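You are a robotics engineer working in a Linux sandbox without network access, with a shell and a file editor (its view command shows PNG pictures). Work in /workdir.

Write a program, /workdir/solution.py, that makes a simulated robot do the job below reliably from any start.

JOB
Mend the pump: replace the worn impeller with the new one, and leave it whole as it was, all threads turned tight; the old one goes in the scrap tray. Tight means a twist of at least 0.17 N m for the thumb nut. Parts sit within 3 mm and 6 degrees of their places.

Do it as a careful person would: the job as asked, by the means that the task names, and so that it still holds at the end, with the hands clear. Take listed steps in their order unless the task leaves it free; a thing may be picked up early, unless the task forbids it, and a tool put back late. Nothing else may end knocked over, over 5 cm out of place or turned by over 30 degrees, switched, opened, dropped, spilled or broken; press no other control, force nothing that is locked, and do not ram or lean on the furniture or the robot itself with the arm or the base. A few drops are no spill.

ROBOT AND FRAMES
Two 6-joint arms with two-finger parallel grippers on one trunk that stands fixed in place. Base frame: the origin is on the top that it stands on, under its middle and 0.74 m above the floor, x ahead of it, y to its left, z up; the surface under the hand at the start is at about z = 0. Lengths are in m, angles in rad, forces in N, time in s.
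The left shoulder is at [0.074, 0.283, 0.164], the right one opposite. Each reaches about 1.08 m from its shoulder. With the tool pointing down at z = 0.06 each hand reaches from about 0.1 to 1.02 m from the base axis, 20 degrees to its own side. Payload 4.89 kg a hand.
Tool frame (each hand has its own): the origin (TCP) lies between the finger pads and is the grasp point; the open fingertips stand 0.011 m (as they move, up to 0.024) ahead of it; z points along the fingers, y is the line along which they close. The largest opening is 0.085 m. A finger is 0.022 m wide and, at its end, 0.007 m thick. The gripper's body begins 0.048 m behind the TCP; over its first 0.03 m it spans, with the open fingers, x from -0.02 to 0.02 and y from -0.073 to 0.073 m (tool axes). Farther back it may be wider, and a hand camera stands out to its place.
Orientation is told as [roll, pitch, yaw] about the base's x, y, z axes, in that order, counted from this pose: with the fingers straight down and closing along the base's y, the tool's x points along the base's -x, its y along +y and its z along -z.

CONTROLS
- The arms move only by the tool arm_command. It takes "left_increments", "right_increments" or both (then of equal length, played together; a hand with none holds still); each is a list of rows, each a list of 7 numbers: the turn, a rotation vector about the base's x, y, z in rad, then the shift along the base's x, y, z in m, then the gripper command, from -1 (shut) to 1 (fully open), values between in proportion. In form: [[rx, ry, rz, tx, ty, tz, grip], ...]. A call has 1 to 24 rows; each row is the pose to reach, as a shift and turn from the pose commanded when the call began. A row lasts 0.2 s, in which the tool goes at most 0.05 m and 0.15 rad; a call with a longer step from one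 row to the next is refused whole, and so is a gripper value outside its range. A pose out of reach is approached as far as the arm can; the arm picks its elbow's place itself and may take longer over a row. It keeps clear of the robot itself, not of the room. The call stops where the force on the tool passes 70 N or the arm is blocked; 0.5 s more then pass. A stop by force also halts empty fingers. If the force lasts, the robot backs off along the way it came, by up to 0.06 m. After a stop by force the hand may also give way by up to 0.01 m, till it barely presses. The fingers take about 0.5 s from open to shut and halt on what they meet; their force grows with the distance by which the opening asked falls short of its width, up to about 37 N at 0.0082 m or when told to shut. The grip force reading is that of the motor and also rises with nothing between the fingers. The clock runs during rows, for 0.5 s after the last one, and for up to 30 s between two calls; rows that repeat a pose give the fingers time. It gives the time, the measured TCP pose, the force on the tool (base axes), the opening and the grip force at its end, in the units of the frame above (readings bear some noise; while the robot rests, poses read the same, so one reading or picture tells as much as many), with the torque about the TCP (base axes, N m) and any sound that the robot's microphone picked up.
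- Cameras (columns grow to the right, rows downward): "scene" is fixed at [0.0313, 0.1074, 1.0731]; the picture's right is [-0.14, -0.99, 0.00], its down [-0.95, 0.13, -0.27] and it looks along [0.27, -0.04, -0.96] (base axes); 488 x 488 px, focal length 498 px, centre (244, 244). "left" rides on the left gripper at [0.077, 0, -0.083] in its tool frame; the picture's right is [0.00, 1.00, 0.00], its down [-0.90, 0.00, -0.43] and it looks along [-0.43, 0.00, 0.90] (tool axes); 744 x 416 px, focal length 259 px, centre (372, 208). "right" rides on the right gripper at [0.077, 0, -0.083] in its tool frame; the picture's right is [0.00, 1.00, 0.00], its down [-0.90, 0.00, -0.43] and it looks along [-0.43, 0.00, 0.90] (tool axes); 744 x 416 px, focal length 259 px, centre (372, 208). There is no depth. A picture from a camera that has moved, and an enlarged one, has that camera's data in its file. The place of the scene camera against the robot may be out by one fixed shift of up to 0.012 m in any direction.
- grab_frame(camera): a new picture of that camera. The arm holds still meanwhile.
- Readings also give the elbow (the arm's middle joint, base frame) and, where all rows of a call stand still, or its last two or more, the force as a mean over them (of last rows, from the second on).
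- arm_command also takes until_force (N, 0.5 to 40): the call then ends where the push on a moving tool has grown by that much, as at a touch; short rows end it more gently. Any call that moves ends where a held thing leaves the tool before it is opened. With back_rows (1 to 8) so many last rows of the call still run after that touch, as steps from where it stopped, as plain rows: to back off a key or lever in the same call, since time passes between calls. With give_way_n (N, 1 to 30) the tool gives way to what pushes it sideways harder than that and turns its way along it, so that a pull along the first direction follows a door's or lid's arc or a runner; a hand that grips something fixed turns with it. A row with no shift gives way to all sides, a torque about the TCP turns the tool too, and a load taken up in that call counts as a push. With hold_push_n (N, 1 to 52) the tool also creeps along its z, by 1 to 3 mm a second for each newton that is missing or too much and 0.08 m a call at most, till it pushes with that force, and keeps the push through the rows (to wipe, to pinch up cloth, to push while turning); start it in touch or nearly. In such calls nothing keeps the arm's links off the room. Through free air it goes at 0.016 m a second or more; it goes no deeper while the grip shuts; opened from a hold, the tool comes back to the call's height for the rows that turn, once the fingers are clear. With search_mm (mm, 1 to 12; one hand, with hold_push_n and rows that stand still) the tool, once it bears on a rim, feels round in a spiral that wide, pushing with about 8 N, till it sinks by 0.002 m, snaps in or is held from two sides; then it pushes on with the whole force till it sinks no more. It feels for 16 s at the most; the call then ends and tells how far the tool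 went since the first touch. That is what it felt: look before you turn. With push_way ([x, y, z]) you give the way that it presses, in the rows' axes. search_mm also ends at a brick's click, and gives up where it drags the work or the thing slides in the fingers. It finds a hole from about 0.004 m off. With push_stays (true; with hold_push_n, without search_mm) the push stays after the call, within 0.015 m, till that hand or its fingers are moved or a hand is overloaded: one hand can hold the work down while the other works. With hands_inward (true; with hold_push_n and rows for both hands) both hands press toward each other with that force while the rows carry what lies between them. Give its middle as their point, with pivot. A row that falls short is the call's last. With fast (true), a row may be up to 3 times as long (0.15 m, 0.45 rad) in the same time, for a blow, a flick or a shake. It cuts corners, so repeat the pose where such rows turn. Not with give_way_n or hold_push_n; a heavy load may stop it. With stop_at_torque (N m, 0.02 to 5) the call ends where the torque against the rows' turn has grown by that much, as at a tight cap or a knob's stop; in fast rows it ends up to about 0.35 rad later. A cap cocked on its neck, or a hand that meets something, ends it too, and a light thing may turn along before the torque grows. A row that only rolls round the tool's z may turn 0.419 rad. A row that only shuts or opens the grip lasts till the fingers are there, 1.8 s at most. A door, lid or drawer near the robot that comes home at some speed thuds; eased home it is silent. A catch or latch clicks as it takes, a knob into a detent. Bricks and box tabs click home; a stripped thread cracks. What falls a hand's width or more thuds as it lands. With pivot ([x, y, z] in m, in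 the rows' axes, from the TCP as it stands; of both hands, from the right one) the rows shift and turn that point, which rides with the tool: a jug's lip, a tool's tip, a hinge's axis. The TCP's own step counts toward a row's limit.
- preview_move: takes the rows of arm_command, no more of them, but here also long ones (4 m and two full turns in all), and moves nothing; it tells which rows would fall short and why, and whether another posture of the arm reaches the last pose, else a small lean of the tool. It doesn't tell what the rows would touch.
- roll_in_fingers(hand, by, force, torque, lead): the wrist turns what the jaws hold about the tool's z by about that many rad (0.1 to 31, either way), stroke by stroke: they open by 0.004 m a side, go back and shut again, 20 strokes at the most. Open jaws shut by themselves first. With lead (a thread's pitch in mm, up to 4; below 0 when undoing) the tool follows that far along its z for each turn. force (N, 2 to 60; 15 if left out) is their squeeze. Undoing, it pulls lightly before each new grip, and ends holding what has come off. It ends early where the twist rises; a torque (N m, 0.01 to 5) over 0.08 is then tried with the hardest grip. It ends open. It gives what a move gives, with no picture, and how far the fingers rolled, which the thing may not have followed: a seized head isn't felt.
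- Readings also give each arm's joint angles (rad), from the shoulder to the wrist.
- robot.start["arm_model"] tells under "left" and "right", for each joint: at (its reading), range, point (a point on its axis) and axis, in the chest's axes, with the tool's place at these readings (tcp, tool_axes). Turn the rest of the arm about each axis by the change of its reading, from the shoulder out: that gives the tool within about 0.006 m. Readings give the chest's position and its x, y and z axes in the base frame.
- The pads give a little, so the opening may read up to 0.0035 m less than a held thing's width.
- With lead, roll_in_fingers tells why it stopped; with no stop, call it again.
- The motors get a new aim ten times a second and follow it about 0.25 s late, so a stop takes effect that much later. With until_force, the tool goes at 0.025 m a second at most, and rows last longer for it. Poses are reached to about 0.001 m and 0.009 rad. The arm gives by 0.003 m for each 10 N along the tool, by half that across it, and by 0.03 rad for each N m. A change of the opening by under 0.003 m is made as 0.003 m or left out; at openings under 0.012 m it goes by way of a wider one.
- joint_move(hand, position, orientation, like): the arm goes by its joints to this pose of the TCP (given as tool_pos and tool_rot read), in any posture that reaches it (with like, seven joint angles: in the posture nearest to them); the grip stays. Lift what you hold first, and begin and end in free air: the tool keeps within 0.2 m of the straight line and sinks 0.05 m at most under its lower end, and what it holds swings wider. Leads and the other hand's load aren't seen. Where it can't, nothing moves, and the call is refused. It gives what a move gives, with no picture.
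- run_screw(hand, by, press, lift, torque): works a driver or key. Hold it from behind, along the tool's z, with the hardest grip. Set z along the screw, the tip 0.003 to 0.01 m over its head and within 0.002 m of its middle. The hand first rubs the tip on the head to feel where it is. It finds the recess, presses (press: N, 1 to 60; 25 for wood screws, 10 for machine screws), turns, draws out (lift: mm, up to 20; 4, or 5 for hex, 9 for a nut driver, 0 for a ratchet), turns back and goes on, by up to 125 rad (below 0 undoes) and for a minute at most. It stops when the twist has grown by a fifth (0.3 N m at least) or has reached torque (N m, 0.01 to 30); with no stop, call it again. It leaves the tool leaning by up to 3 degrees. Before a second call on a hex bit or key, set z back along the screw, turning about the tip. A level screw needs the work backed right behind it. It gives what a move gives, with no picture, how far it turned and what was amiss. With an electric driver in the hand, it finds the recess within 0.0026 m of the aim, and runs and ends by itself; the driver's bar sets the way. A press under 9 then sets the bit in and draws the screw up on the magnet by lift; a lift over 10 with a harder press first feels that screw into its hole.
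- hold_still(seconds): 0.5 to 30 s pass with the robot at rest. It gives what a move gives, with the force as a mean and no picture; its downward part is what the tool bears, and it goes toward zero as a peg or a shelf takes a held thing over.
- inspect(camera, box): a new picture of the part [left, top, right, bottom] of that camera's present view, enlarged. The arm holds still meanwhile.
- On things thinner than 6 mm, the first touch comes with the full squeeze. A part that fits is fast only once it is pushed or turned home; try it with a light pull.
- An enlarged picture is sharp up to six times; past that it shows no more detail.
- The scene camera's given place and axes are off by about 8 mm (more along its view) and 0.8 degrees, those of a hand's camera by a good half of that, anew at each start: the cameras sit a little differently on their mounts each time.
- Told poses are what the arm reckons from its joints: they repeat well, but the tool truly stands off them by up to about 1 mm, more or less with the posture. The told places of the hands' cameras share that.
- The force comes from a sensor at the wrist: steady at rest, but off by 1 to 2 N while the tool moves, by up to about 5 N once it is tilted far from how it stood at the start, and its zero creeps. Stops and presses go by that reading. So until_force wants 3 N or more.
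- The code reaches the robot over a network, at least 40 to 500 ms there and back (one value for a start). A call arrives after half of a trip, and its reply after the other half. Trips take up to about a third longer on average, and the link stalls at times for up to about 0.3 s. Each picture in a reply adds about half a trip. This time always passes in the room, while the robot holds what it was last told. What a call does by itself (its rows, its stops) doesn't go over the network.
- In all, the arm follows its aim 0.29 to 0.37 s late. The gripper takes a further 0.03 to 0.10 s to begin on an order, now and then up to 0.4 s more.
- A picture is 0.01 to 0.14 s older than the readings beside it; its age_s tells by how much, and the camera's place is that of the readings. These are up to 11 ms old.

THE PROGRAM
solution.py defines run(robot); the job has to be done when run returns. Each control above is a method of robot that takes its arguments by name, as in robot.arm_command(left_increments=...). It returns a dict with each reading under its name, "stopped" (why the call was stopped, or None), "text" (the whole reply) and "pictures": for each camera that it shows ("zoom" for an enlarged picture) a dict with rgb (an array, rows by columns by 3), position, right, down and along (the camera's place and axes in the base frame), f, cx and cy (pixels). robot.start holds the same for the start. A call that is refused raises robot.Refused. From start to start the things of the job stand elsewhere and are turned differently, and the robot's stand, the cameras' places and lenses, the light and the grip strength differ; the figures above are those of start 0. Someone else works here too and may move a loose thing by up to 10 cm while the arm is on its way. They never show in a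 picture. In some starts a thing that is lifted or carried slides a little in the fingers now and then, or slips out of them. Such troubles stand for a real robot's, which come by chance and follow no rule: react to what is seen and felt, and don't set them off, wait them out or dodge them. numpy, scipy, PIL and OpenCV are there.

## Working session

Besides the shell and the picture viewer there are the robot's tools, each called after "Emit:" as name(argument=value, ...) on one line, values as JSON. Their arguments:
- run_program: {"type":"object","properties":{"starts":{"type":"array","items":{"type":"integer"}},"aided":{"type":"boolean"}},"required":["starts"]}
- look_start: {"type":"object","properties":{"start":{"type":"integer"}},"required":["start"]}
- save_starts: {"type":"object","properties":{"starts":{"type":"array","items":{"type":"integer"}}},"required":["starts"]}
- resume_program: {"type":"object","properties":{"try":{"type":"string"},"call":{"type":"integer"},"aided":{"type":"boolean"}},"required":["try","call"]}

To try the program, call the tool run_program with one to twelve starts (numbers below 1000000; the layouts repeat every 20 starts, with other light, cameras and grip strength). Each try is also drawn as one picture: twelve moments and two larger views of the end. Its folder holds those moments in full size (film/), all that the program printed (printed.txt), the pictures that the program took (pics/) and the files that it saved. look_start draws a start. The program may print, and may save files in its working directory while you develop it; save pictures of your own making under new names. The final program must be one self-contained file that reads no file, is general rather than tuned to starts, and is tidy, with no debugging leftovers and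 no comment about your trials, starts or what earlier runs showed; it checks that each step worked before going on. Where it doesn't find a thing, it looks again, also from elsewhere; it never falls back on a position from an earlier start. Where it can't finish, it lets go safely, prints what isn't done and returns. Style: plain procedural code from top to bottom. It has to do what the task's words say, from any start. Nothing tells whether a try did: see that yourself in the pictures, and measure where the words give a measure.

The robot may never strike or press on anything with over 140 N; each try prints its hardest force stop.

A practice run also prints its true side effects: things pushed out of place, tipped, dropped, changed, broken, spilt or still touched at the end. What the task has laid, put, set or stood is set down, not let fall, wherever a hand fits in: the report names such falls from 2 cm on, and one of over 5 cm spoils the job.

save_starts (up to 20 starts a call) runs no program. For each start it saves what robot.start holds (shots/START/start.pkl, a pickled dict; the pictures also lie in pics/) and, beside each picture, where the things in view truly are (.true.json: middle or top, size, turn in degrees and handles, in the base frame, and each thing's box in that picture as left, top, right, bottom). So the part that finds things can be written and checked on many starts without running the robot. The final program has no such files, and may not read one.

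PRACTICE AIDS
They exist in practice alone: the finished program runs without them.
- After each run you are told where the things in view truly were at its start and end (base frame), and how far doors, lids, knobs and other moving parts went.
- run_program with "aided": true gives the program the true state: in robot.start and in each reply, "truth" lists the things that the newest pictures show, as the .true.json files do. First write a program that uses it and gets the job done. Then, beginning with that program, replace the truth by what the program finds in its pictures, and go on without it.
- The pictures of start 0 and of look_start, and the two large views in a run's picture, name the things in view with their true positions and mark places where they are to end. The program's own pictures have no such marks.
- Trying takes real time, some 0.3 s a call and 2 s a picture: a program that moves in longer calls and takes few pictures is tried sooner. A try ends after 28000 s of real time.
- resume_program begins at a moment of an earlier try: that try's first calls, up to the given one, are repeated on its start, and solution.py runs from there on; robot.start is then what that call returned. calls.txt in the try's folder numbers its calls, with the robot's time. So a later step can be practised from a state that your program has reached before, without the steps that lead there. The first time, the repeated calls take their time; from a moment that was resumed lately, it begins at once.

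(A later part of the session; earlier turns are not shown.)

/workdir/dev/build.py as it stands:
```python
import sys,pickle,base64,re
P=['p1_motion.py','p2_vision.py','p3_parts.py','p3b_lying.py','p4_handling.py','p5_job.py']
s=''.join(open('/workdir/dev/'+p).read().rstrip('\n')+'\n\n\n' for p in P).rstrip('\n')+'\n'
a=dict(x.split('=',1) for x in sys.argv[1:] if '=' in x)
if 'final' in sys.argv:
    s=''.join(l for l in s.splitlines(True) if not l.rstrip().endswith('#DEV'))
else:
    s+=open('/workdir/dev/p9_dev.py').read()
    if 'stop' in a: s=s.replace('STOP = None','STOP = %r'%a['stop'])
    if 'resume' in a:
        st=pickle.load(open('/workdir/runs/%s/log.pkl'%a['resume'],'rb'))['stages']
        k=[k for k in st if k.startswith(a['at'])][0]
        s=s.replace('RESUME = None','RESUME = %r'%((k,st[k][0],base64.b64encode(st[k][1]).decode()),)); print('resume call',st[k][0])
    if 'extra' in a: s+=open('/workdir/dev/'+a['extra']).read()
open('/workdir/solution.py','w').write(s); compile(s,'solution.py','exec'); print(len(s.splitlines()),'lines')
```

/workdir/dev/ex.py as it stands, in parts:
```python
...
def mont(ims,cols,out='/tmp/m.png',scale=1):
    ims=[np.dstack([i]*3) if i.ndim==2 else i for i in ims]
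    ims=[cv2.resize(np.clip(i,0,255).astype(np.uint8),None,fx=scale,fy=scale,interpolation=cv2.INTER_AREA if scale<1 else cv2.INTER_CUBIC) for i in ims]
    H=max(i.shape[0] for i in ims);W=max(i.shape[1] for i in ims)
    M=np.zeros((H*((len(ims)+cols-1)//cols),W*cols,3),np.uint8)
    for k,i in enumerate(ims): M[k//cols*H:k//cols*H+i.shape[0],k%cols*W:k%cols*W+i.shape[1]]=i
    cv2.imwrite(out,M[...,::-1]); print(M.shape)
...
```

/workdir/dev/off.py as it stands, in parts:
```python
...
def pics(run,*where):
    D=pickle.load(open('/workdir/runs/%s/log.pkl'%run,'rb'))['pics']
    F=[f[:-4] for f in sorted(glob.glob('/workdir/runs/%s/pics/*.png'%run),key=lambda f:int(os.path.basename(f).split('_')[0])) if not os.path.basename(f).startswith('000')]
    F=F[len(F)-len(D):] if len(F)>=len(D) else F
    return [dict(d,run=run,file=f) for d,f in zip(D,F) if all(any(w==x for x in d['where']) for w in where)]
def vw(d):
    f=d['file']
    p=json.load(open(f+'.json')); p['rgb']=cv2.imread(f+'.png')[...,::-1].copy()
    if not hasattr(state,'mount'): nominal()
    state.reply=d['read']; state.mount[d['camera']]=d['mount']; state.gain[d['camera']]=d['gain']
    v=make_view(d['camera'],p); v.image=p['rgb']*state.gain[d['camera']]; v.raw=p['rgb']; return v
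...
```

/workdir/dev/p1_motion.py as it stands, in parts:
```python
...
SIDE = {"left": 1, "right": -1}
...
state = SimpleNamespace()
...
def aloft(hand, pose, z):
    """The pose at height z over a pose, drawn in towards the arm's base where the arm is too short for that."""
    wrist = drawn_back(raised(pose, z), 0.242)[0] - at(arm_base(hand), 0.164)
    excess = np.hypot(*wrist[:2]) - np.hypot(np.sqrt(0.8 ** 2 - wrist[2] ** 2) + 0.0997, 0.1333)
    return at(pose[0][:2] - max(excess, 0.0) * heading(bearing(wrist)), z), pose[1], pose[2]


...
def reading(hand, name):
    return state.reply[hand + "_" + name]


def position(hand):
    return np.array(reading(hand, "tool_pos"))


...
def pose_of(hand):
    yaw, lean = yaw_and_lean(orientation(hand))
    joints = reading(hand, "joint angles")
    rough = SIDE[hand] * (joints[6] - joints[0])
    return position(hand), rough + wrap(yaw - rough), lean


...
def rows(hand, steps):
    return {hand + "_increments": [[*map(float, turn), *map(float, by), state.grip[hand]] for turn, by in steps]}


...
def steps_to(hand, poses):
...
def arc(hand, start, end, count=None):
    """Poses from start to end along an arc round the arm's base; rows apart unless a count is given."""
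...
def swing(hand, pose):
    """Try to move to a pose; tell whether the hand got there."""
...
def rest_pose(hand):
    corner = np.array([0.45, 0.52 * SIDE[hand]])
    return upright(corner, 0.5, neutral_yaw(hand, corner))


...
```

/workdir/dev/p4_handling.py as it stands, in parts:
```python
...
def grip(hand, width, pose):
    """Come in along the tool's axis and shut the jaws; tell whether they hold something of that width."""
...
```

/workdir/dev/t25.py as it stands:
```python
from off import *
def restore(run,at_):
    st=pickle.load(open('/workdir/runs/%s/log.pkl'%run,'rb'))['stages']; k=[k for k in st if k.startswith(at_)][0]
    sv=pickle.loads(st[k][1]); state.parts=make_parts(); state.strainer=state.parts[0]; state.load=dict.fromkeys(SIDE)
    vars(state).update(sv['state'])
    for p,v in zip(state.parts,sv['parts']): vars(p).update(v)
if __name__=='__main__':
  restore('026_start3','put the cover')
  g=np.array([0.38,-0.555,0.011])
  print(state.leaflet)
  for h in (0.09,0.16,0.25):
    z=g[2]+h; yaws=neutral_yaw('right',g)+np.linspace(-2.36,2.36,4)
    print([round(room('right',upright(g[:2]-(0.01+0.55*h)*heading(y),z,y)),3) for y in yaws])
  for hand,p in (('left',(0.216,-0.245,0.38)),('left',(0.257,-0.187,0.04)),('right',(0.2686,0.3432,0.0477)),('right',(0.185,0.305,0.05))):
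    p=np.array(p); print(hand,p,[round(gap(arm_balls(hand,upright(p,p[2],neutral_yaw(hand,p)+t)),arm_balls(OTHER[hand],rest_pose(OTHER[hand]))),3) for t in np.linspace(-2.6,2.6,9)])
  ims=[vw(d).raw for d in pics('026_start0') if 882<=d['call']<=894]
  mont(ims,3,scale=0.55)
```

```bash
cd /workdir/runs; F='^    [a-z]|\^\^|File "|Traceback|preview'; grep -n -v -E "$F" 027_start46/notes.txt | sed -n '/DROP cover/,$p' | cut -c1-200 | head -50; echo; grep -n -v -E "$F" 027_start56/notes.txt | sed -n '/DROP cover/,$p' | cut -c1-200 | head -60
```

```text
198: 578  808.1 DROP cover [0.497  0.243  0.3799]
199: 579  808.1 HEARD thud
223:<run_path>.Trouble: the cover slipped out of the fingers
224:Trouble: the cover slipped out of the fingers.
225: 589  824.0       TRUE new impeller (0.302 0.258 0.021) -176 0
226: 589  824.0       TRUE pump cover (0.31 0.326 0.018) -73 0
227: 597  832.1 likely cover 0.2688 [0.235 0.25  0.011]
230: 614  861.6 shape cover (0.8174 -0.07125) [0.2671 0.282  0.062 ] [-0.3357  0.0127 -0.9419]
231: 614  861.6 likely cover 0.2108 [0.37  0.27  0.011]
232: 630  892.7 shape cover (0.8359 0.4878) [0.3484 0.3169 0.0391] [-0.061   0.0772 -0.9952]
233: 644  918.9 likely cover 0.1595 [0.335 0.475 0.011]
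234: 650  931.3       TRUE brass weight of 500 g (0.2 0.85 0.039) 90 0
235: 659  944.4 shape cover (0.2871 -0.1297) [0.2827 0.4756 0.0226] [ 0.2281 -0.4357 -0.8707]
236: 659  944.4 likely cover 0.1093 [-0.07   0.335  0.011]
242: 679  977.2 shape cover (0.7191 0.05306) [-0.1365  0.3343  0.0048] [ 0.1462 -0.084   0.9857]
243: 694 1001.4 likely cover 0.1446 [-0.065 -0.315  0.011]
253: 723 1038.2 shape cover (-0.6961 -0.9408) [-0.0238 -0.3521  0.0444] [-0.6341  0.7326 -0.2475]
254: 723 1038.2 likely cover 0.07943 [0.325 0.065 0.159]
255: 738 1071.1 likely cover 0.1181 [0.205 0.45  0.011]
261: 756 1092.4 shape cover (0.7903 0.02808) [0.2639 0.4558 0.0225] [-0.3461 -0.2497 -0.9043]
262: 756 1092.4 likely cover 0.09113 [0.325 0.065 0.159]
263: 772 1126.5 shape cover (0.4794 -0.6651) [0.3314 0.0585 0.1413] [ 0.3304 -0.5869  0.7392]
264: 786 1154.1 likely cover 0.05197 [ 0.33  -0.17   0.011]
265: 799 1177.3 likely cover 0.05096 [ 0.33  -0.17   0.011]
266: 812 1195.8 likely cover 0.04338 [ 0.33  -0.17   0.011]
281:<run_path>.Trouble: the cover was not found
282:Trouble: the cover was not found.
283: 827 1219.5 likely cover 0.2697 [0.235 0.25  0.011]
286: 844 1248.4 shape cover (0.8236 -0.07881) [0.2662 0.2819 0.0615] [-0.3529  0.0236 -0.9354]
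287: 844 1248.4 likely cover 0.2059 [0.37  0.275 0.011]
288: 860 1279.8 shape cover (0.8332 0.4622) [0.3456 0.315  0.0495] [-0.0421  0.0418 -0.9982]
289: 874 1305.0 likely cover 0.1653 [0.335 0.475 0.011]
290: 889 1330.4 shape cover (0.3893 0.08347) [0.279  0.4604 0.0228] [ 0.3504 -0.3477 -0.8697]
291: 889 1330.4 likely cover 0.1268 [-0.07   0.335  0.011]
297: 909 1363.0 shape cover (0.6963 -9.173e-05) [-0.1355  0.3363  0.0038] [ 0.1036 -0.0811  0.9913]
298: 924 1386.8 likely cover 0.1636 [-0.065 -0.315  0.011]
308: 953 1423.7 shape cover (0.01518 -0.4038) [-0.1351 -0.2746  0.0233] [ 0.7591  0.0207 -0.6506]
309: 953 1423.7 likely cover 0.09487 [0.05  0.005 0.011]
310: 968 1447.6       TRUE pump strainer (0.213 0.119 0.036) -133 0
311: 968 1447.6 shape cover (0.3512 -0.268) [ 0.0248 -0.0333  0.0445] [-0.34    0.9104 -0.2355]
312: 983 1481.7 likely cover 0.1248 [0.205 0.45  0.011]
318:1001 1503.2 shape cover (0.8155 0.02087) [0.2625 0.4577 0.0231] [-0.2095 -0.3081 -0.928 ]
319:1001 1503.2 likely cover 0.0883 [0.325 0.065 0.159]
320:1017 1536.4 shape cover (0.4625 -0.7065) [0.3315 0.0585 0.1421] [ 0.3112 -0.5435  0.7796]
321:1031 1562.6 likely cover 0.05362 [0.465 0.67  0.011]
322:1044 1586.0 likely cover 0.0474 [ 0.205 -0.275  0.011]
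323:1057 1604.6 likely cover 0.03728 [ 0.21  -0.275  0.011]
338:<run_path>.Trouble: the cover was not found
339:Trouble: the cover was not found.
340:1072 1628.8 likely cover 0.2263 [0.235 0.25  0.011]

324: 945 1130.9 DROP cover [ 0.2946 -0.0198  0.2294]
325: 946 1130.9 HEARD thud
360:<run_path>.Trouble: the cover slipped out of the fingers
361:Trouble: the cover slipped out of the fingers.
362: 958 1148.4       TRUE pump cover (0.27 -0.063 0.012) 61 169
363: 966 1154.5 likely cover 0.4689 [ 0.27  -0.06   0.011]
364: 981 1176.7 shape cover (0.251 -0.5879) [ 0.273  -0.061   0.0134] [-0.0104  0.338   0.9411]
365: 981 1176.7 likely cover 0.2008 [ 0.28  -0.055  0.159]
366: 997 1205.1 shape cover (-0.3406 -0.7725) [ 0.3056 -0.0711  0.1117] [-0.3783  0.8363 -0.3969]
367:1011 1225.8 likely cover 0.2198 [0.385 0.445 0.011]
368:1026 1247.5 shape cover (0.4769 0.1967) [0.3435 0.4363 0.0275] [-0.5177  0.31    0.7974]
369:1026 1247.5 likely cover 0.2019 [0.245 0.46  0.011]
372:1044 1280.7 shape cover (-0.2887 -0.7108) [0.2263 0.4665 0.023 ] [ 0.7174 -0.1971 -0.6682]
373:1058 1301.5 likely cover 0.1854 [0.365 0.24  0.011]
374:1073 1327.0 shape cover (0.9426 0.3966) [0.3396 0.2676 0.0409] [-0.1185 -0.0044 -0.9929]
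375:1073 1327.0 likely cover 0.1615 [-0.06  -0.3    0.011]
385:1103 1365.1 shape cover (-0.6594 -0.8947) [-0.0198 -0.3383  0.0443] [-0.5853  0.7693 -0.2561]
386:1118 1391.9 likely cover 0.142 [0.22  0.255 0.011]
389:1133 1415.0 shape cover (0.3186 -0.03593) [0.244  0.3063 0.0252] [-0.7763  0.0539 -0.628 ]
390:1133 1415.0 likely cover 0.1039 [0.05  0.005 0.011]
391:1149 1439.8 shape cover (0.638 -0.08233) [ 0.0259 -0.0181  0.0425] [-0.6039  0.6588 -0.4487]
392:1163 1466.2 likely cover 0.07148 [ 0.39  -0.04   0.159]
393:1176 1486.0 likely cover 0.06384 [ 0.39  -0.04   0.159]
394:1189 1501.1 likely cover 0.05551 [ 0.39  -0.04   0.159]
411:<run_path>.Trouble: the cover was not found
412:Trouble: the cover was not found.
413:1205 1523.0 likely cover 0.4642 [ 0.27  -0.06   0.011]
414:1220 1545.2 shape cover (0.2531 -0.5989) [ 0.2731 -0.0617  0.0136] [-0.0252  0.3436  0.9388]
415:1220 1545.2 likely cover 0.1988 [ 0.28  -0.055  0.159]
416:1236 1576.8 shape cover (-0.3619 -0.7531) [ 0.3036 -0.0659  0.1097] [ 0.4876 -0.7431  0.4583]
417:1250 1598.1 likely cover 0.223 [0.385 0.445 0.011]
418:1265 1620.1 shape cover (0.4906 0.223) [0.3414 0.4336 0.0275] [-0.5702  0.2266  0.7896]
419:1265 1620.1 likely cover 0.2102 [0.245 0.46  0.011]
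422:1283 1652.9 shape cover (-0.3036 -0.7431) [0.2256 0.4677 0.0236] [ 0.721  -0.1572 -0.6749]
423:1297 1673.6 likely cover 0.1609 [0.365 0.235 0.011]
424:1312 1699.2 shape cover (0.9424 0.4509) [0.3505 0.2733 0.0376] [-0.1104  0.0209 -0.9937]
425:1312 1699.2 likely cover 0.143 [-0.06  -0.29   0.011]
435:1342 1737.8 shape cover (-0.7504 -0.9316) [-0.0215 -0.3302  0.0443] [-0.5984  0.7583 -0.2588]
436:1357 1764.0 likely cover 0.0989 [0.22  0.255 0.011]
439:1372 1786.9 shape cover (0.3363 0.004491) [0.2438 0.3078 0.0243] [-0.7593  0.0043 -0.6508]
440:1372 1786.9 likely cover 0.092 [0.05  0.005 0.011]
441:1388 1810.7 shape cover (0.6798 -0.1283) [ 0.0245 -0.0177  0.042 ] [ 0.5293 -0.707   0.469 ]
442:1402 1834.7 likely cover 0.06766 [ 0.385 -0.04   0.159]
443:1415 1854.4 likely cover 0.06059 [ 0.385 -0.04   0.159]
444:1428 1869.2 likely cover 0.052 [ 0.39  -0.04   0.159]
461:<run_path>.Trouble: the cover was not found
462:Trouble: the cover was not found.
463:1444 1890.8 likely cover 0.458 [ 0.27  -0.06   0.011]
464:1459 1912.9 shape cover (0.2687 -0.5931) [ 0.2731 -0.061   0.0134] [-0.0231  0.3304  0.9435]
465:1459 1912.9 likely cover 0.2035 [ 0.28  -0.055  0.159]
466:1475 1941.4 shape cover (-0.3474 -0.7652) [ 0.3035 -0.068   0.1105] [ 0.4312 -0.7798  0.4538]
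467:1489 1962.2 likely cover 0.2124 [0.245 0.46  0.011]
470:1506 1987.1 shape cover (-0.2999 -0.7403) [0.2256 0.4674 0.0235] [ 0.7154 -0.1796 -0.6752]
471:1506 1987.1 likely cover 0.2098 [0.385 0.445 0.011]
472:1522 2016.6 shape cover (0.4934 0.241) [0.3407 0.4299 0.0259] [-0.5633  0.1486  0.8128]
473:1536 2037.5 likely cover 0.1826 [0.365 0.24  0.011]
474:1551 2063.1 shape cover (0.9416 0.4045) [0.3495 0.2776 0.0406] [-0.0984 -0.0849 -0.9915]
475:1551 2063.1 likely cover 0.1646 [-0.06  -0.3    0.011]
485:1581 2104.0 shape cover (-0.652 -0.907) [-0.0207 -0.3391  0.0442] [-0.5949  0.7605 -0.2603]
486:1596 2132.1 likely cover 0.1272 [0.22  0.255 0.011]
```

```bash
cd /workdir/runs; F='^    [a-z]|\^\^|File "|Traceback|preview|locate'; grep -n -v -E "$F" 027_start3/notes.txt | sed -n '/DROP nut/,$p' | cut -c1-200 | head -70; echo;  grep -n -v -E "$F" 027_start55/notes.txt | sed -n '/DROP nut/,$p' | grep -v -E "spin|pinpoint|try" | cut -c1-200 | head -120
```

```text
383:1083 1491.2 DROP nut [ 0.5426 -0.0488  0.2402]
384:1084 1491.2 HEARD thud
418:<run_path>.Trouble: the nut slipped out of the fingers
419:Trouble: the nut slipped out of the fingers.
420:1095 1509.4       TRUE thumb nut (0.549 -0.033 0.011) 142 90
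421:1103 1517.6 likely nut 0.3242 [ 0.575 -0.065  0.163]
422:1117 1540.3 shape nut (-0.9985 -0.9988) [ 0.5714 -0.0516  0.1309] [ 0.3213 -0.8157  0.481 ]
423:1117 1540.3 likely nut 0.3096 [ 0.64  -0.175  0.015]
424:1132 1570.6 shape nut (-0.01306 -0.1692) [ 0.6055 -0.1577  0.0172] [ 0.3609  0.9016 -0.2386]
425:1147 1601.7 likely nut 0.4773 [ 0.55  -0.03   0.015]
426:1162 1625.3 shape nut (0.6557 -0.6398) [ 0.5406 -0.0433  0.0116] [ 0.6238  0.7815 -0.0101]
427:1176 1651.3 likely nut 0.4967 [ 0.55  -0.03   0.015]
428:1191 1675.6 shape nut (0.4963 -0.5388) [ 0.551  -0.0264  0.0278] [-0.0129 -0.2032 -0.9791]
429:1191 1675.6 likely nut 0.2587 [ 0.64  -0.18   0.015]
430:1206 1707.5 shape nut (-0.7489 -0.7481) [ 0.6539 -0.1649  0.0055] [-0.6861 -0.5112  0.5177]
431:1221 1736.3 likely nut 0.2534 [0.775 0.205 0.015]
432:1236 1761.4 shape nut (0.9645 0.4109) [0.7582 0.2106 0.0388] [-0.1119 -0.9666  0.2307]
433:1236 1761.4 likely nut 0.2016 [ 0.675 -0.28   0.015]
434:1252 1792.8 shape nut (-0.2982 -0.7692) [ 0.6482 -0.2824  0.0094] [ 0.0297 -0.9927  0.1168]
435:1266 1818.7 likely nut 0.1646 [0.38  0.085 0.015]
436:1285 1853.4 shape nut (0.4756 0.003734) [0.383  0.0809 0.0212] [ 0.0033 -0.9899  0.1419]
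437:1285 1853.4 likely nut 0.156 [0.735 0.175 0.015]
438:1301 1887.4 shape nut (0.988 0.4479) [0.75   0.2051 0.0433] [-0.177  -0.9834  0.041 ]
439:1315 1915.2 likely nut 0.1624 [0.33  0.09  0.015]
440:1330 1937.2 shape nut (0.4314 -0.02846) [0.3831 0.0883 0.0556] [-0.6537 -0.7505 -0.0973]
441:1330 1937.2 likely nut 0.1531 [0.275 0.085 0.015]
444:1342 1964.6 shape nut (0.3644 -0.5079) [0.2622 0.0841 0.0117] [-0.9258 -0.3778 -0.0107]
473:<run_path>.OutOfReach: the right hand fell short of [0.197 0.145 0.45 ]
474:Trouble: the right hand fell short of [0.197 0.145 0.45 ].
475:1362 1997.2 likely nut 0.4813 [ 0.55  -0.035  0.015]
476:1377 2021.8 shape nut (0.6213 -0.6255) [ 0.54   -0.0432  0.0113] [ 0.6534  0.757  -0.    ]
477:1391 2051.5 likely nut 0.3914 [ 0.55  -0.035  0.015]
478:1406 2076.0 shape nut (0.6458 -0.6339) [ 0.5401 -0.0434  0.0121] [ 0.6347  0.7723 -0.0268]
479:1420 2106.2 likely nut 0.4708 [ 0.55  -0.035  0.015]
480:1435 2130.8 shape nut (0.6466 -0.6281) [ 0.5406 -0.0438  0.0118] [ 0.6185  0.7856 -0.0183]
481:1449 2161.3 likely nut 0.426 [ 0.55  -0.03   0.015]
482:1464 2186.1 shape nut (0.5078 -0.5174) [ 0.5514 -0.0263  0.028 ] [ 0.0068 -0.2375 -0.9714]
483:1464 2186.1 likely nut 0.2547 [ 0.675 -0.135  0.015]
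484:1479 2222.9 shape nut (-0.01051 -0.1705) [ 0.6367 -0.106   0.0156] [-0.6327 -0.7557 -0.1689]
485:1494 2257.7 likely nut 0.2527 [0.775 0.205 0.015]
486:1509 2283.0 shape nut (0.9599 0.4067) [0.7581 0.21   0.0399] [-0.1041 -0.9757  0.1926]
487:1509 2283.0 likely nut 0.2245 [ 0.645 -0.18   0.015]
488:1525 2320.4 shape nut (-0.006484 -0.1602) [ 0.6207 -0.1381  0.0149] [-0.8446 -0.5161 -0.1424]
489:1539 2350.6 likely nut 0.1611 [0.37  0.09  0.015]
490:1558 2385.7 shape nut (0.6226 0.2017) [0.3839 0.0747 0.0209] [-0.1622 -0.9861  0.0371]
491:1558 2385.7 likely nut 0.143 [0.735 0.17  0.015]
492:1574 2423.1 shape nut (0.985 0.4533) [0.7496 0.2038 0.0438] [-0.1722 -0.985  -0.0112]
493:1588 2455.2 likely nut 0.1314 [0.23  0.09  0.015]
496:1596 2469.6       TRUE pump leaflet (0.302 -0.125 0.133) 93 0
497:1599 2471.8 shape nut (0.6755 -0.4838) [0.2152 0.0824 0.0264] [-0.5396 -0.4509 -0.711 ]
498:1612 2491.7 likely nut 0.5129 [ 0.815 -0.17   0.015]
499:1627 2514.0 shape nut (-0.9987 -0.9989) [ 0.8296 -0.1767  0.0056] [0.8173 0.2478 0.5203]
500:1627 2514.0 likely nut 0.5111 [ 0.545 -0.03   0.015]
501:1643 2547.8 shape nut (0.6581 -0.6511) [ 0.5401 -0.0435  0.0111] [0.6482 0.7614 0.0147]
502:1657 2581.3 likely nut 0.3721 [ 0.55  -0.03   0.015]
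503:1672 2606.1 shape nut (0.506 -0.5399) [ 0.5511 -0.0259  0.0279] [-0.0002 -0.2305 -0.9731]
504:1672 2606.1 likely nut 0.3337 [ 0.64  -0.18   0.015]
505:1687 2643.1 shape nut (-0.01265 -0.1733) [ 0.6202 -0.1381  0.0164] [-0.8025 -0.5616 -0.2017]
506:1702 2680.4 likely nut 0.2634 [0.775 0.205 0.015]
507:1717 2705.9 shape nut (0.9614 0.3926) [0.7581 0.2104 0.0399] [-0.0951 -0.9792  0.1794]
508:1717 2705.9 likely nut 0.213 [ 0.68  -0.28   0.015]
509:1733 2741.6 shape nut (-0.9985 -0.9986) [ 0.6949 -0.2709  0.0115] [-0.6759 -0.737   0.003 ]
510:1747 2772.7 likely nut 0.1675 [0.735 0.17  0.015]
511:1762 2801.0 shape nut (0.9838 0.4665) [0.75   0.2034 0.0443] [-0.1652 -0.9838 -0.0689]
512:1762 2801.0 likely nut 0.1397 [ 0.585 -0.15   0.163]
513:1778 2841.9 shape nut (0.9302 -0.936) [ 0.6154 -0.1132  0.1524] [-0.0479  0.0051  0.9988]
514:1781 2861.3 gather nut right ([ 0.6147 -0.1131  0.1924] -0.2447 [-0. -0.  0.]) True 0
515:1789 2872.5 grip [ 0.615  -0.1133  0.1929] 0.0224
516:1806 2890.5 likely nut 0.3193 [0.74  0.17  0.015]
517:1821 2918.0 shape nut (0.9716 0.4611) [0.7452 0.1692 0.0414] [0.1427 0.9806 0.1347]

129: 335  472.4 DROP nut [0.2089 0.013  0.2397]
130: 336  472.4 HEARD thud
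154:<run_path>.Trouble: the nut slipped out of the fingers
155:Trouble: the nut slipped out of the fingers.
156: 347  490.0       TRUE thumb nut (0.24 0.009 0.011) 20 90
157: 351  494.1       TRUE thumb nut (0.148 0.079 0.167) -45 0
158: 355  498.0 likely nut 0.593 [0.24  0.005 0.015]
159: 370  523.4 shape nut (0.8936 -0.8022) [0.2358 0.0221 0.0112] [ 0.3333 -0.9428 -0.    ]
160: 384  550.0 likely nut 0.6774 [0.24  0.005 0.015]
161: 399  575.4 shape nut (0.6163 -0.6048) [0.2412 0.0046 0.0275] [-0.0079  0.1577 -0.9874]
163: 405  597.7 gather nut right ([ 0.2453 -0.0037  0.0406] 2.158 [ 0.4498  0.2008 -0.    ]) False -0.3491
164: 416  613.9 grip [ 0.2449 -0.0037  0.0404] 0
165: 424  628.5       TRUE thumb nut (0.251 0.04 0.011) -3 90
166: 432  636.4 likely nut 0.6464 [0.25  0.035 0.015]
167: 447  661.9 shape nut (0.5344 -0.4752) [0.2549 0.0287 0.0038] [-0.2343  0.5545  0.7985]
168: 447  661.9 likely nut 0.4257 [0.055 0.58  0.015]
172: 459  691.5       TRUE brass weight of 500 g (0.2 0.85 0.039) 90 0
175: 470  705.9 shape nut (-0.9987 -0.999) [0.0426 0.5717 0.0056] [-0.4266 -0.724   0.542 ]
177: 481  727.4 likely nut 0.3153 [0.12  0.075 0.015]
178: 493  745.8 shape nut (0 -0.06134) [0.1237 0.0777 0.001 ] [ 0.0079 -0.1577  0.9875]
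179: 493  745.8 likely nut 0.3015 [-0.005  0.525  0.015]
192: 535  808.5 likely nut 0.2873 [0.2   0.305 0.015]
198: 560  851.5 shape nut (-0.4056 -0.7615) [0.194  0.3208 0.0053] [ 0.3014 -0.7687  0.5641]
199: 560  851.5 likely nut 0.2342 [ 0.075 -0.255  0.015]
209: 590  895.9 shape nut (0.9732 0.442) [ 0.0876 -0.2585  0.0238] [0.3063 0.4588 0.8341]
210: 605  927.1 likely nut 0.1973 [ 0.12  -0.225  0.015]
214: 623  957.4 shape nut (0.8774 0.5231) [ 0.1069 -0.2231  0.0237] [-0.0668 -0.3693  0.9269]
215: 623  957.4 likely nut 0.1508 [0.23  0.05  0.163]
216: 639  990.2 shape nut (-0.9989 -0.9989) [0.2288 0.0567 0.1274] [ 0.1604 -0.6458  0.7464]
217: 653 1018.8 likely nut 0.1667 [0.125 0.085 0.163]
218: 664 1034.0 shape nut (0.9344 -0.9278) [0.1476 0.0797 0.152 ] [0.0002 0.0062 1.    ]
219: 667 1043.3 gather nut right ([0.1476 0.0798 0.192 ] 3.782 [-0.  0.  0.]) True 0
220: 674 1054.1 grip [0.1476 0.0797 0.1923] 0.0228
222: 688 1069.9 likely nut 0.3964 [0.11  0.075 0.015]
223: 699 1082.7 shape nut (0 0) [0.1349 0.0764 0.026 ] [-0.  0. -1.]
224: 699 1082.7 likely nut 0.3941 [0.16  0.11  0.015]
225: 711 1111.3 shape nut (0 -0.02707) [0.1782 0.0986 0.026 ] [-0. -0. -1.]
226: 726 1153.3 likely nut 0.4683 [0.25  0.04  0.015]
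227: 741 1178.6 shape nut (0.7732 -0.7434) [0.2522 0.0534 0.0114] [-0.0734 -0.9973 -0.0004]
228: 755 1206.5 likely nut 0.6354 [0.25  0.04  0.015]
229: 770 1232.4 shape nut (0.7756 -0.7444) [0.2515 0.0533 0.0114] [-0.0388 -0.9992  0.001 ]
230: 784 1259.7 likely nut 0.6473 [0.25  0.035 0.015]
231: 799 1285.2 shape nut (0.6455 -0.6066) [0.2534 0.0391 0.028 ] [-0.1449 -0.1377 -0.9798]
232: 805 1312.7 gather nut left ([0.2626 0.0427 0.0407] -2.923 [-0.2153  0.4871  0.    ]) False -0.3491
233: 818 1331.1 grip [0.2633 0.0425 0.04  ] 0
234: 827 1349.5       TRUE thumb nut (0.245 0.036 0.011) 4 90
235: 835 1357.4 likely nut 0.6547 [0.245 0.035 0.015]
236: 850 1382.8 shape nut (0.7901 -0.7101) [0.2448 0.0493 0.011 ] [ 0.049  -0.9987  0.0148]
246:<run_path>.Trouble: the nut could not be taken
247:Trouble: the nut could not be taken.
248: 868 1415.4 likely nut 0.6644 [0.245 0.035 0.015]
249: 883 1440.8 shape nut (0.642 -0.5681) [0.2455 0.035  0.0276] [ 0.006  -0.1163 -0.9932]
250: 897 1468.8 likely nut 0.6496 [0.245 0.035 0.015]
251: 912 1494.1 shape nut (0.7539 -0.6976) [0.244  0.0491 0.0088] [ 0.1023 -0.9824  0.1561]
252: 926 1520.6 likely nut 0.665 [0.245 0.035 0.015]
253: 941 1546.2 shape nut (0.6418 -0.5704) [0.2451 0.0347 0.0287] [ 0.0085 -0.1397 -0.9902]
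254: 955 1574.3 likely nut 0.6795 [0.245 0.035 0.015]
255: 970 1599.9 shape nut (0.7941 -0.6972) [0.2449 0.0492 0.011 ] [ 0.0311 -0.9993  0.0204]
256: 984 1628.7 likely nut 0.6734 [0.245 0.035 0.015]
257: 999 1654.2 shape nut (0.6316 -0.5308) [0.2462 0.0324 0.0275] [-0.0636  0.0582 -0.9963]
258:1013 1682.1 likely nut 0.6733 [0.245 0.035 0.015]
259:1028 1707.7 shape nut (0.7895 -0.6789) [0.2446 0.0494 0.0109] [ 0.0437 -0.9987  0.026 ]
260:1042 1738.1 likely nut 0.677 [0.245 0.035 0.015]
261:1057 1763.7 shape nut (0.6334 -0.5786) [0.2453 0.0343 0.0281] [ 0.0074 -0.1001 -0.9949]
271:<run_path>.Trouble: the nut could not be taken
272:Trouble: the nut could not be taken.
273:1075 1795.6 likely nut 0.6561 [0.245 0.035 0.015]
274:1090 1821.0 shape nut (0.768 -0.6857) [0.2452 0.0495 0.0109] [ 0.0234 -0.9994  0.0241]
275:1104 1848.8 likely nut 0.678 [0.245 0.035 0.015]
276:1119 1874.4 shape nut (0.6507 -0.5652) [0.2451 0.0355 0.0286] [ 0.0011 -0.1504 -0.9886]
277:1125 1898.5 gather nut left ([0.2524 0.0349 0.0431] -2.96 [-0.0631  0.3433  0.    ]) False -0.3491
278:1138 1917.1 grip [0.2528 0.0346 0.044 ] 0.012
293:<run_path>.Trouble: the nut could not be passed to the other hand
294:Trouble: the nut could not be passed to the other hand.
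296:1165 1967.0 down nut [0.3405 0.1797 0.0449]
297:1171 1976.2 ===== undo the second nut
298:1177 1987.5       TRUE thumb nut (0.334 0.178 0.011) 117 90
300:1180 1990.0       TRUE thumb nut (0.147 0.079 0.167) -45 0
301:1180 1990.0 cover 0.412 [0.1711 0.0542 0.152 ] 133.3
302:1184 1994.6 cover 0.4603 [0.173  0.0544 0.152 ] 136.3
304:1184 1994.6 pump [0.172  0.0543] -45.17
324:1271 2113.6       TRUE thumb nut (0.147 0.08 0.17) 74 0
349:1352 2223.2 down nut [ 0.1805 -0.1598  0.0403]
350:1354 2226.1 ===== lift off the cover
351:1360 2234.3       TRUE thumb nut (0.18 -0.16 0.013) -6 0
352:1360 2234.3       TRUE thumb nut (0.334 0.178 0.011) 117 90
354:1363 2237.0 cover 0.5853 [0.1719 0.056  0.152 ] 135.2
355:1367 2241.7 cover 0.6016 [0.1727 0.0549 0.152 ] 135.2
357:1367 2241.7 pump [0.1723 0.0554] -44.84
358:1376 2260.0 grip [0.1721 0.0558 0.1794] 0.0281
360:1388 2278.9 down cover [ 0.4799 -0.2799  0.0292]
361:1390 2281.7 ===== put the worn impeller in the scrap tray
362:1398 2294.7       TRUE pump cover (0.479 -0.28 0.009) 135 0
371:1405 2301.9 pump [0.1721 0.0548] -44.71
372:1417 2323.3 grip [0.1718 0.0546 0.1755] 0.0139
373:1423 2330.0 DROP worn impeller [ 0.2939 -0.0975  0.2389]
374:1424 2330.0 HEARD thud
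400:<run_path>.Trouble: the worn impeller slipped out of the fingers
401:Trouble: the worn impeller slipped out of the fingers.
402:1436 2351.4       TRUE worn impeller (0.294 -0.098 0.012) -81 0
403:1444 2359.3 likely worn impeller 0.7667 [ 0.295 -0.1    0.014]
404:1459 2384.7 shape worn impeller (0.8949 -0.9752) [ 0.2939 -0.0979  0.0012] [-0.031  -0.0394  0.9987]
405:1462 2394.9 gather worn impeller left ([ 0.2935 -0.0984  0.0402] 1.128 [ 0. -0.  0.]) True 0
406:1475 2413.4 grip [ 0.2929 -0.0987  0.0398] 0.0137
408:1487 2428.8 down worn impeller [ 0.3167 -0.2206  0.0436]
409:1490 2431.7       TRUE worn impeller (0.318 -0.22 0.016) -116 0
411:1490 2431.7 ===== fit the new impeller
412:1503 2449.9 likely new impeller 0.8428 [0.21  0.295 0.014]
417:1516 2472.0 shape new impeller (0.9518 -0.9139) [0.2102 0.2937 0.0083] [-0.0468 -0.0605  0.9971]
430:1531 2489.0 gather new impeller left ([0.2163 0.2897 0.0496] -0.4577 [ 0.1542  0.3131 -0.    ]) True 0.3491
431:1544 2507.7 grip [0.216  0.2894 0.0492] 0.0132
432:1550 2514.2 DROP new impeller [0.2516 0.2799 0.2388]
433:1551 2514.2 HEARD thud
460:<run_path>.Trouble: the new impeller slipped out of the fingers
461:Trouble: the new impeller slipped out of the fingers.
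462:1562 2531.7       TRUE new impeller (0.246 0.282 0.021) -53 0
463:1570 2539.8 likely new impeller 0.8338 [0.245 0.28  0.014]
466:1584 2563.2 shape new impeller (0.947 -0.9104) [0.246  0.2828 0.0088] [ 0.032  -0.0721  0.9969]
467:1587 2577.0 gather new impeller left ([0.2464 0.2819 0.0478] 0.1641 [ 0. -0.  0.]) True 0
468:1597 2592.1 grip [0.246  0.2819 0.0475] 0.0132
```

```bash
cd /workdir/runs; for d in 02[0-7]_start*; do f=$d/notes.txt; [ -f $f ] || continue; n=$(grep -c "^Trouble: the .* slipped" $f); k=$(grep -c "DROP" $f); echo -n "$d:$n/$k "; done; echo; for d in 02[0-6]_start*; do f=$d/notes.txt; [ -f $f ] || continue; grep -q DROP $f && continue; grep -A6 "^Trouble: the .* slipped" $f | grep -E "Trouble|TRUE" | sed "s/^/$d /" | cut -c1-130; grep -B40 "^Trouble: the .* slipped" $f | grep -E "File" | awk '{printf "%s ",$NF}'; echo; done | grep -v '^$'
```

```text
022_start0:0/6 022_start10:0/5 022_start11:0/6 022_start13:0/6 022_start16:0/1 022_start19:0/1 022_start2:0/1 022_start4:0/5 022_start5:0/4 022_start6:0/1 022_start8:0/1 022_start9:0/6 023_start2:0/0 024_start2:0/0 025_start0:1/0 025_start1:1/0 025_start10:0/0 025_start11:0/0 025_start15:0/0 025_start16:2/0 025_start19:4/0 025_start2:0/0 025_start3:0/0 025_start4:0/0 025_start7:0/0 025_start8:0/0 026_start0:0/0 026_start10:0/0 026_start12:0/0 026_start14:0/0 026_start17:0/0 026_start18:0/0 026_start19:1/0 026_start2:0/0 026_start3:0/0 026_start4:0/0 026_start5:0/0 026_start9:1/0 027_start0:7/3 027_start3:3/3 027_start41:2/2 027_start45:3/3 027_start46:1/1 027_start47:3/3 027_start48:3/3 027_start49:4/3 027_start51:3/3 027_start53:3/3 027_start55:3/3 027_start56:2/2 
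025_start0 Trouble: the strainer slipped out of the fingers.
025_start0 1646 2801.0       TRUE pump strainer (0.382 0.121 0.036) -38 180
run fit_strainer fit snap_on measure_pump pinpoint move send 
025_start1 Trouble: the strainer slipped out of the fingers.
025_start1 1357 1804.2       TRUE pump strainer (0.411 0.019 0.036) -72 180
run fit_strainer fit snap_on measure_pump find_pump find travel move send 
025_start16 Trouble: the nut slipped out of the fingers.
025_start16  524  701.3       TRUE thumb nut (0.342 -0.358 0.011) -111 90
025_start16  524  701.3       TRUE thumb nut (0.44 -0.28 0.013) -63 0
025_start16 Trouble: the nut slipped out of the fingers.
025_start16 1084 1479.6       TRUE thumb nut (0.507 0.459 0.011) -31 90
025_start16 1084 1479.6       TRUE thumb nut (0.44 -0.28 0.013) -63 0
run remove put_aside set_down move send run fit_nut fit start_thread find_stud travel move send 
025_start19 Trouble: the nut slipped out of the fingers.
025_start19  359  470.6       TRUE thumb nut (0.408 -0.039 0.013) -57 0
025_start19  363  474.2       TRUE thumb nut (0.286 0.106 0.167) -95 0
025_start19 Trouble: the strainer slipped out of the fingers.
025_start19 1774 2480.3       TRUE pump strainer (0.299 0.458 0.045) -7 0
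025_start19 1789 2503.6       TRUE brass weight of 500 g (0.2 0.85 0.039) 90 0
025_start19 Trouble: the strainer slipped out of the fingers.
025_start19 1888 2676.0       TRUE pump strainer (0.29 0.214 0.036) -144 180
025_start19 Trouble: the strainer slipped out of the fingers.
run remove put_aside travel move send run fit_strainer fit snap_on measure_pump pinpoint move send run fit_strainer fit snap_on measure_pump pinpoint move send run fit_strainer fit snap_on measure_pump pinpoint move send 
026_start19 Trouble: the nut slipped out of the fingers.
run remove take unscrew lift feel_to shift send 
026_start9 Trouble: the nut slipped out of the fingers.
026_start9  560  697.8       TRUE thumb nut (0.622 -0.571 0.013) 174 0
026_start9  560  697.8       TRUE thumb nut (0.74 -0.539 0.013) -16 0
run remove put_aside travel move send 
```

```bash
cd /workdir/dev; cat > t26.py <<'E'
from t25 import *
ims=[vw(d).image for d in pics('027_start56') if 966<d['call']<=981]+[vw(d).image for d in pics('027_start46') if 614<d['call']<=630]
print([i.shape for i in ims])
mont(ims,4,scale=0.5)
E
python3 t26.py
```

```text
[(416, 744, 3), (416, 744, 3), (416, 744, 3), (416, 744, 3), (416, 744, 3), (416, 744, 3), (416, 744, 3), (416, 744, 3)]
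(416, 1488, 3)
```

```bash
cd /workdir/dev; sed -i 's/scale=0.5/scale=0.66/; s/mont(ims,4/mont(ims,3/' t26.py; python3 t26.py; cd ../runs; grep -E "^Trouble|DROP|=====|gather|TRUE" 027_start0/notes.txt | cut -c1-150 | head -90
```

```text
[(416, 744, 3), (416, 744, 3), (416, 744, 3), (416, 744, 3), (416, 744, 3), (416, 744, 3), (416, 744, 3), (416, 744, 3)]
(825, 1473, 3)
Trouble plan: [np.str_('lift off the cover'), np.str_('put the cover'), np.str_('put the worn')]
   0    0.0 ===== find the things
   8   16.6       TRUE roof cooler pump (0.213 0.062 0.083) -113 0
   8   16.6       TRUE new impeller (0.296 0.264 0.021) -8 0
   8   16.6       TRUE pump cover (0.207 0.064 0.159) -113 0
   8   16.6       TRUE thumb nut (0.221 0.098 0.167) -113 0
   8   16.6       TRUE thumb nut (0.194 0.031 0.167) -113 0
   8   16.6       TRUE pump strainer (0.207 0.064 0.167) -113 0
   8   16.6       TRUE scrap (0.257 -0.187 0.004) -104 None
  31   50.9 ===== take off the strainer
  39   64.7       TRUE scrap tray (0.257 -0.187 0.011) -104 0
  39   64.7       TRUE teapot crown (0.1 -0.19 0.018) -84 0
  39   64.7       TRUE spares board (0.263 0.379 0.01) -78 0
  39   64.7       TRUE pump leaflet (0.577 0.187 0.133) -91 0
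 119  197.1 ===== measure the pump
 125  208.2       TRUE pump strainer (0.381 0.16 0.036) -113 0
 125  208.2       TRUE worn impeller (0.207 0.064 0.149) -113 0
 193  308.5 ===== undo the first nut
 291  465.2       TRUE thumb nut (0.193 0.03 0.17) 7 0
Trouble: the nut slipped out of the fingers.
 371  587.3       TRUE thumb nut (0.56 -0.1 0.013) -73 180
 375  592.0       TRUE thumb nut (0.221 0.096 0.167) -113 0
 395  629.7 gather nut right ([ 0.5595 -0.0995  0.0388] 2.267 [0. 0. 0.]) False 0
    hand = {"pump": part.take_off, "aside": pick_up}.get(part.place, gather)(part)
  File "solution.py", line 1254, in gather
Trouble: the nut slipped out of the fingers.
 440  709.5 gather nut right ([ 0.554  -0.1051  0.0388] 1.999 [0. 0. 0.]) False 0
    hand = {"pump": part.take_off, "aside": pick_up}.get(part.place, gather)(part)
  File "solution.py", line 1259, in gather
Trouble: the right hand fell short of [ 0.556 -0.097  0.3  ].
 493  803.5 ===== undo the second nut
 499  815.4       TRUE thumb nut (0.38 -0.06 0.013) 135 0
 586  949.0       TRUE thumb nut (0.222 0.097 0.17) 8 0
 660 1064.7 ===== lift off the cover
 666 1073.5       TRUE thumb nut (0.421 -0.18 0.013) -106 0
 687 1108.1 DROP cover [ 0.3974 -0.0306  0.2303]
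Trouble: the cover slipped out of the fingers.
 699 1126.9       TRUE pump cover (0.423 -0.028 0.009) -89 0
 724 1175.7 gather cover right ([ 0.4218 -0.0294  0.0302] 1.571 [ 0. -0.  0.]) True 0
 750 1216.1 ===== put the worn impeller in the scrap tray
 757 1225.8       TRUE pump cover (0.502 -0.28 0.009) -80 0
 781 1264.8 DROP worn impeller [ 0.2097 -0.1168  0.2383]
Trouble: the worn impeller slipped out of the fingers.
 794 1289.1       TRUE worn impeller (0.023 -0.1 0.012) -154 0
 813 1323.4 gather worn impeller right ([ 0.0234 -0.1     0.04  ] 0.647 [ 0. -0.  0.]) True 0
Trouble: the worn impeller slipped out of the fingers.
 840 1368.9       TRUE worn impeller (0.176 -0.191 0.023) 178 41
 864 1417.3 gather worn impeller right ([ 0.1621 -0.1883  0.0504] -0.2305 [-0.0785 -0.3344  0.    ]) True 0.3491
 891 1460.5       TRUE worn impeller (0.255 -0.181 0.016) -50 0
 891 1460.5 ===== fit the new impeller
 925 1531.1 gather new impeller left ([0.2956 0.2642 0.0469] 0.1198 [ 0. -0.  0.]) True 0
 967 1611.9 ===== put the cover back
 976 1629.4       TRUE new impeller (0.207 0.064 0.149) 137 0
 993 1660.9 DROP cover [ 0.423  -0.1018  0.2305]
Trouble: the cover slipped out of the fingers.
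1005 1678.9       TRUE pump cover (0.424 -0.104 0.009) -52 0
1031 1730.9 gather cover right ([ 0.4236 -0.1042  0.0307] -0.8967 [-0. -0.  0.]) True 0
1070 1792.1 ===== tighten the second nut
1077 1800.8       TRUE pump cover (0.208 0.063 0.159) 67 0
1212 2032.2       TRUE thumb nut (0.223 0.097 0.167) 132 0
1212 2032.2       TRUE thumb nut (0.38 -0.06 0.013) 134 0
1253 2093.9 ===== tighten the first nut
    hand = {"pump": part.take_off, "aside": pick_up}.get(part.place, gather)(part)
Trouble: the nut slipped out of the fingers.
1313 2207.6 gather nut right ([ 0.3784 -0.0609  0.0398] 0.1519 [ 0. -0.  0.]) True 0
1353 2282.9       TRUE thumb nut (0.193 0.031 0.171) 41 0
1424 2394.1       TRUE thumb nut (0.192 0.03 0.168) 47 0
1428 2399.3       TRUE thumb nut (0.221 0.096 0.167) -31 0
1479 2487.9 ===== snap the strainer on
1538 2591.8 ===== clear the hands
```

View /tmp/m.png

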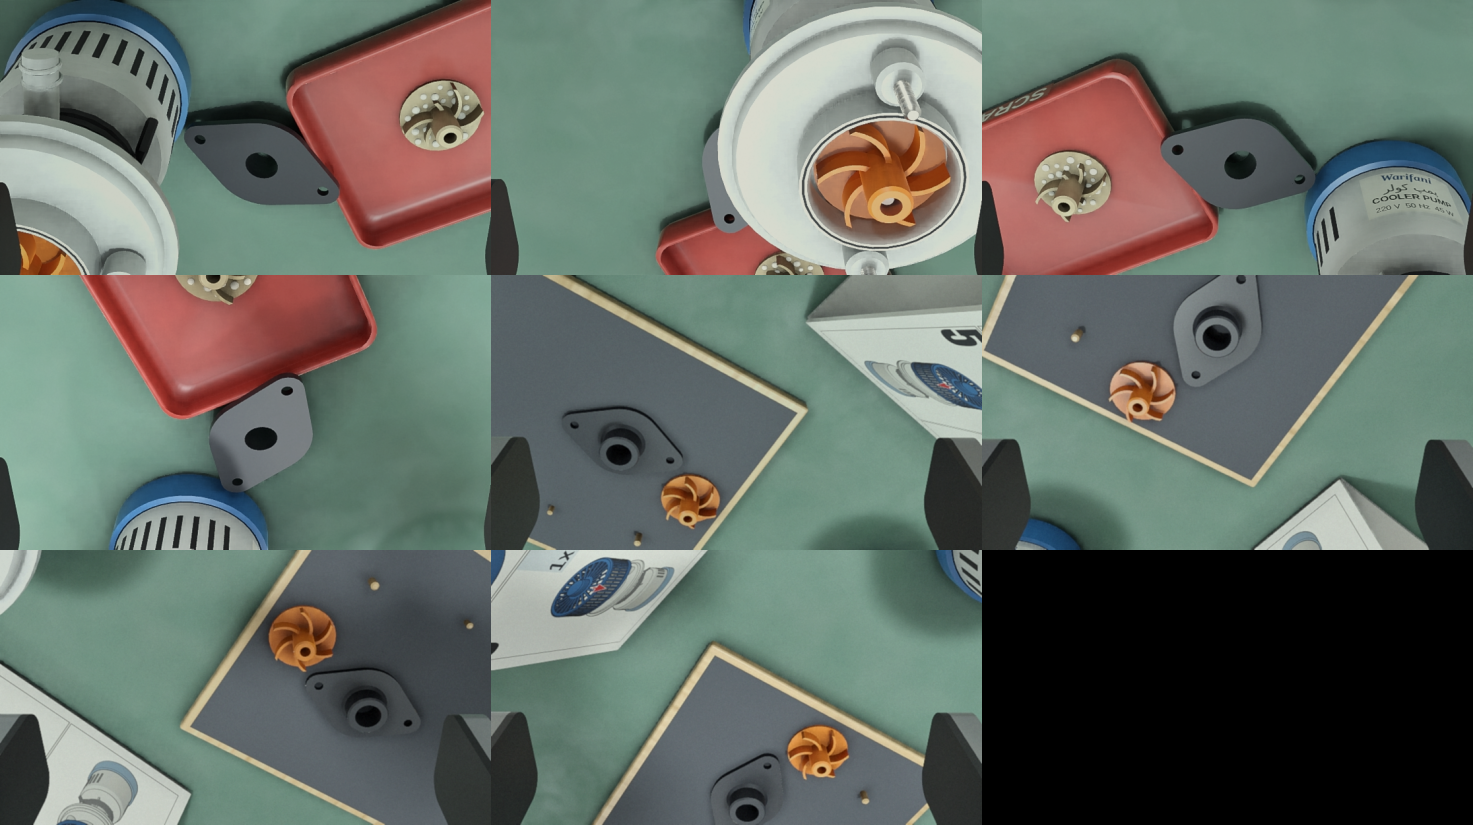

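```bash
cd /workdir/dev; mkdir -p v4; cp p*.py v4/; cat > x5.py <<'E'

def run(robot):
    state.robot, state.reply = robot, robot.start
    state.grip, state.load = {h: reading(h, "opening") / 0.0425 - 1 for h in SIDE}, dict.fromkeys(SIDE)
    state.grip = {h: float(np.clip(v, -1, 1)) for h, v in state.grip.items()}
    for h in SIDE:
        print(h, pose_of(h), reading(h, "joint angles"))
    for h in SIDE:
        if np.linalg.norm(position(h) - rest_pose(h)[0]) < 0.02 and reading(h, "joint angles")[5] > 0: continue
        print(robot.preview_move(**rows(h, steps_to(h, arc(h, pose_of(h), aloft(h, pose_of(h), 0.45), 12))))["text"][:400])
        if position(h)[2] < 0.3:
            for z in (0.38, 0.3, 0.24):
                if swing(h, aloft(h, pose_of(h), z)): break
            print("risen", pose_of(h))
        print(robot.preview_move(**rows(h, steps_to(h, arc(h, pose_of(h), rest_pose(h), 12))))["text"][:400])
        p = rest_pose(h)
        try:
            state.reply = robot.joint_move(hand=h, position=p[0].tolist(), orientation=[0.0, 0.0, float(p[1])], like=[-0.59, -0.18, 0.0, 1.33, 1.14, 1.57, 0.0])
            print("JM", state.reply["text"][:700])
        except robot.Refused as e:
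            print("refused", e)
        print(h, pose_of(h), reading(h, "joint angles"))
E
python3 build.py extra=x5.py; sed -n '855,872p' ../runs/027_start53/calls.txt; grep -n -A25 "765 1115.3" ../runs/027_start53/notes.txt | cut -c1-260
```

```text
1900 lines
855 1257.2 s arm_command
856 1258.3 s arm_command
857 1259.4 s arm_command
858 1259.8 s inspect
859 1261.0 s arm_command
860 1264.6 s arm_command
861 1265.9 s arm_command
862 1267.4 s arm_command
863 1269.1 s arm_command
864 1273.2 s arm_command
865 1273.5 s preview_move
866 1273.8 s preview_move
867 1274.1 s preview_move
868 1274.4 s preview_move
869 1275.7 s arm_command
870 1276.0 s preview_move
871 1276.3 s preview_move
872 1276.7 s preview_move
297: 765 1115.3 gather new impeller right ([ 0.4014 -0.0548  0.0371] -1.896 [0. 0. 0.]) False 0
298- 778 1134.0 grip [ 0.4006 -0.0553  0.0367] 0.0432
299- 794 1166.6 grip [0.5002 0.0388 0.3002] 0.0133
300- 800 1177.3 preview left hand would fall short: row 7 (row 7: the arm can't take that pose from this posture; short by 0.088 m and 0.576 rad; another posture of the arm reaches the last pose
301- 803 1177.3 preview left hand would fall short: row 7, 8 (row 7: joint 6 at its end (1 is at the shoulder); short by 0.116 m and 0.559 rad; another posture of the arm reaches the last pose)
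302- 807 1187.8 locate BARE_MAT 1 [0.3972 0.5172 0.    ]
303- 811 1195.1 down new impeller [0.3997 0.5206 0.0389]
304- 821 1206.9       TRUE new impeller (0.4 0.518 0.012) -25 0
305- 821 1206.9 locate IMPELLER_DISC 0.8474 [0.3975 0.5216 0.024 ]
306- 824 1210.2       TRUE brass weight of 500 g (0.2 0.85 0.039) 90 0
307- 824 1210.2 locate HUB_FACE 0.5475 [0.3993 0.5188 0.024 ]
308- 828 1214.6 locate HUB_FACE 0.5857 [0.4001 0.5174 0.024 ]
309- 828 1214.6 pinpoint [0.3997 0.5181 0.0225] [0. 0.]
310- 835 1230.0 grip [0.3997 0.518  0.039 ] 0.0133
311- 842 1240.6 locate GASKET 0.4635 [0.252  0.0083 0.15  ]
312- 842 1240.6 locate POST 0.2958 [0.2791 0.0316 0.15  ]
313- 842 1240.6 locate POST 0.166 [ 0.2247 -0.0146  0.15  ]
314- 845 1246.9 locate GASKET 0.5143 [0.2528 0.0083 0.15  ]
315- 845 1246.9 locate POST 0.1647 [0.2797 0.0318 0.15  ]
316- 845 1246.9 locate POST 0.2179 [ 0.2253 -0.015   0.15  ]
317- 845 1246.9 pinpoint [0.2524 0.0083 0.1495] [40.4198 40.7333]
318- 845 1246.9 pump [0.2524 0.0083] -139.4
319- 858 1259.4 HELD new impeller [-0.8  0.1 26.7] tilt 0 yaw 23.6 0.0127
320- 860 1264.6 lower new impeller [0.2523 0.0079 0.176 ] (-0.2 0 1.5)
321- 862 1267.4 ===== put the cover back
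322- 865 1273.2 preview right hand would fall short: row 15, 16, 17, 18 (row 15: joint 4 at its end (1 is at the shoulder); short by 0.05 m and 0.017 rad; another posture of the arm reaches the 
```

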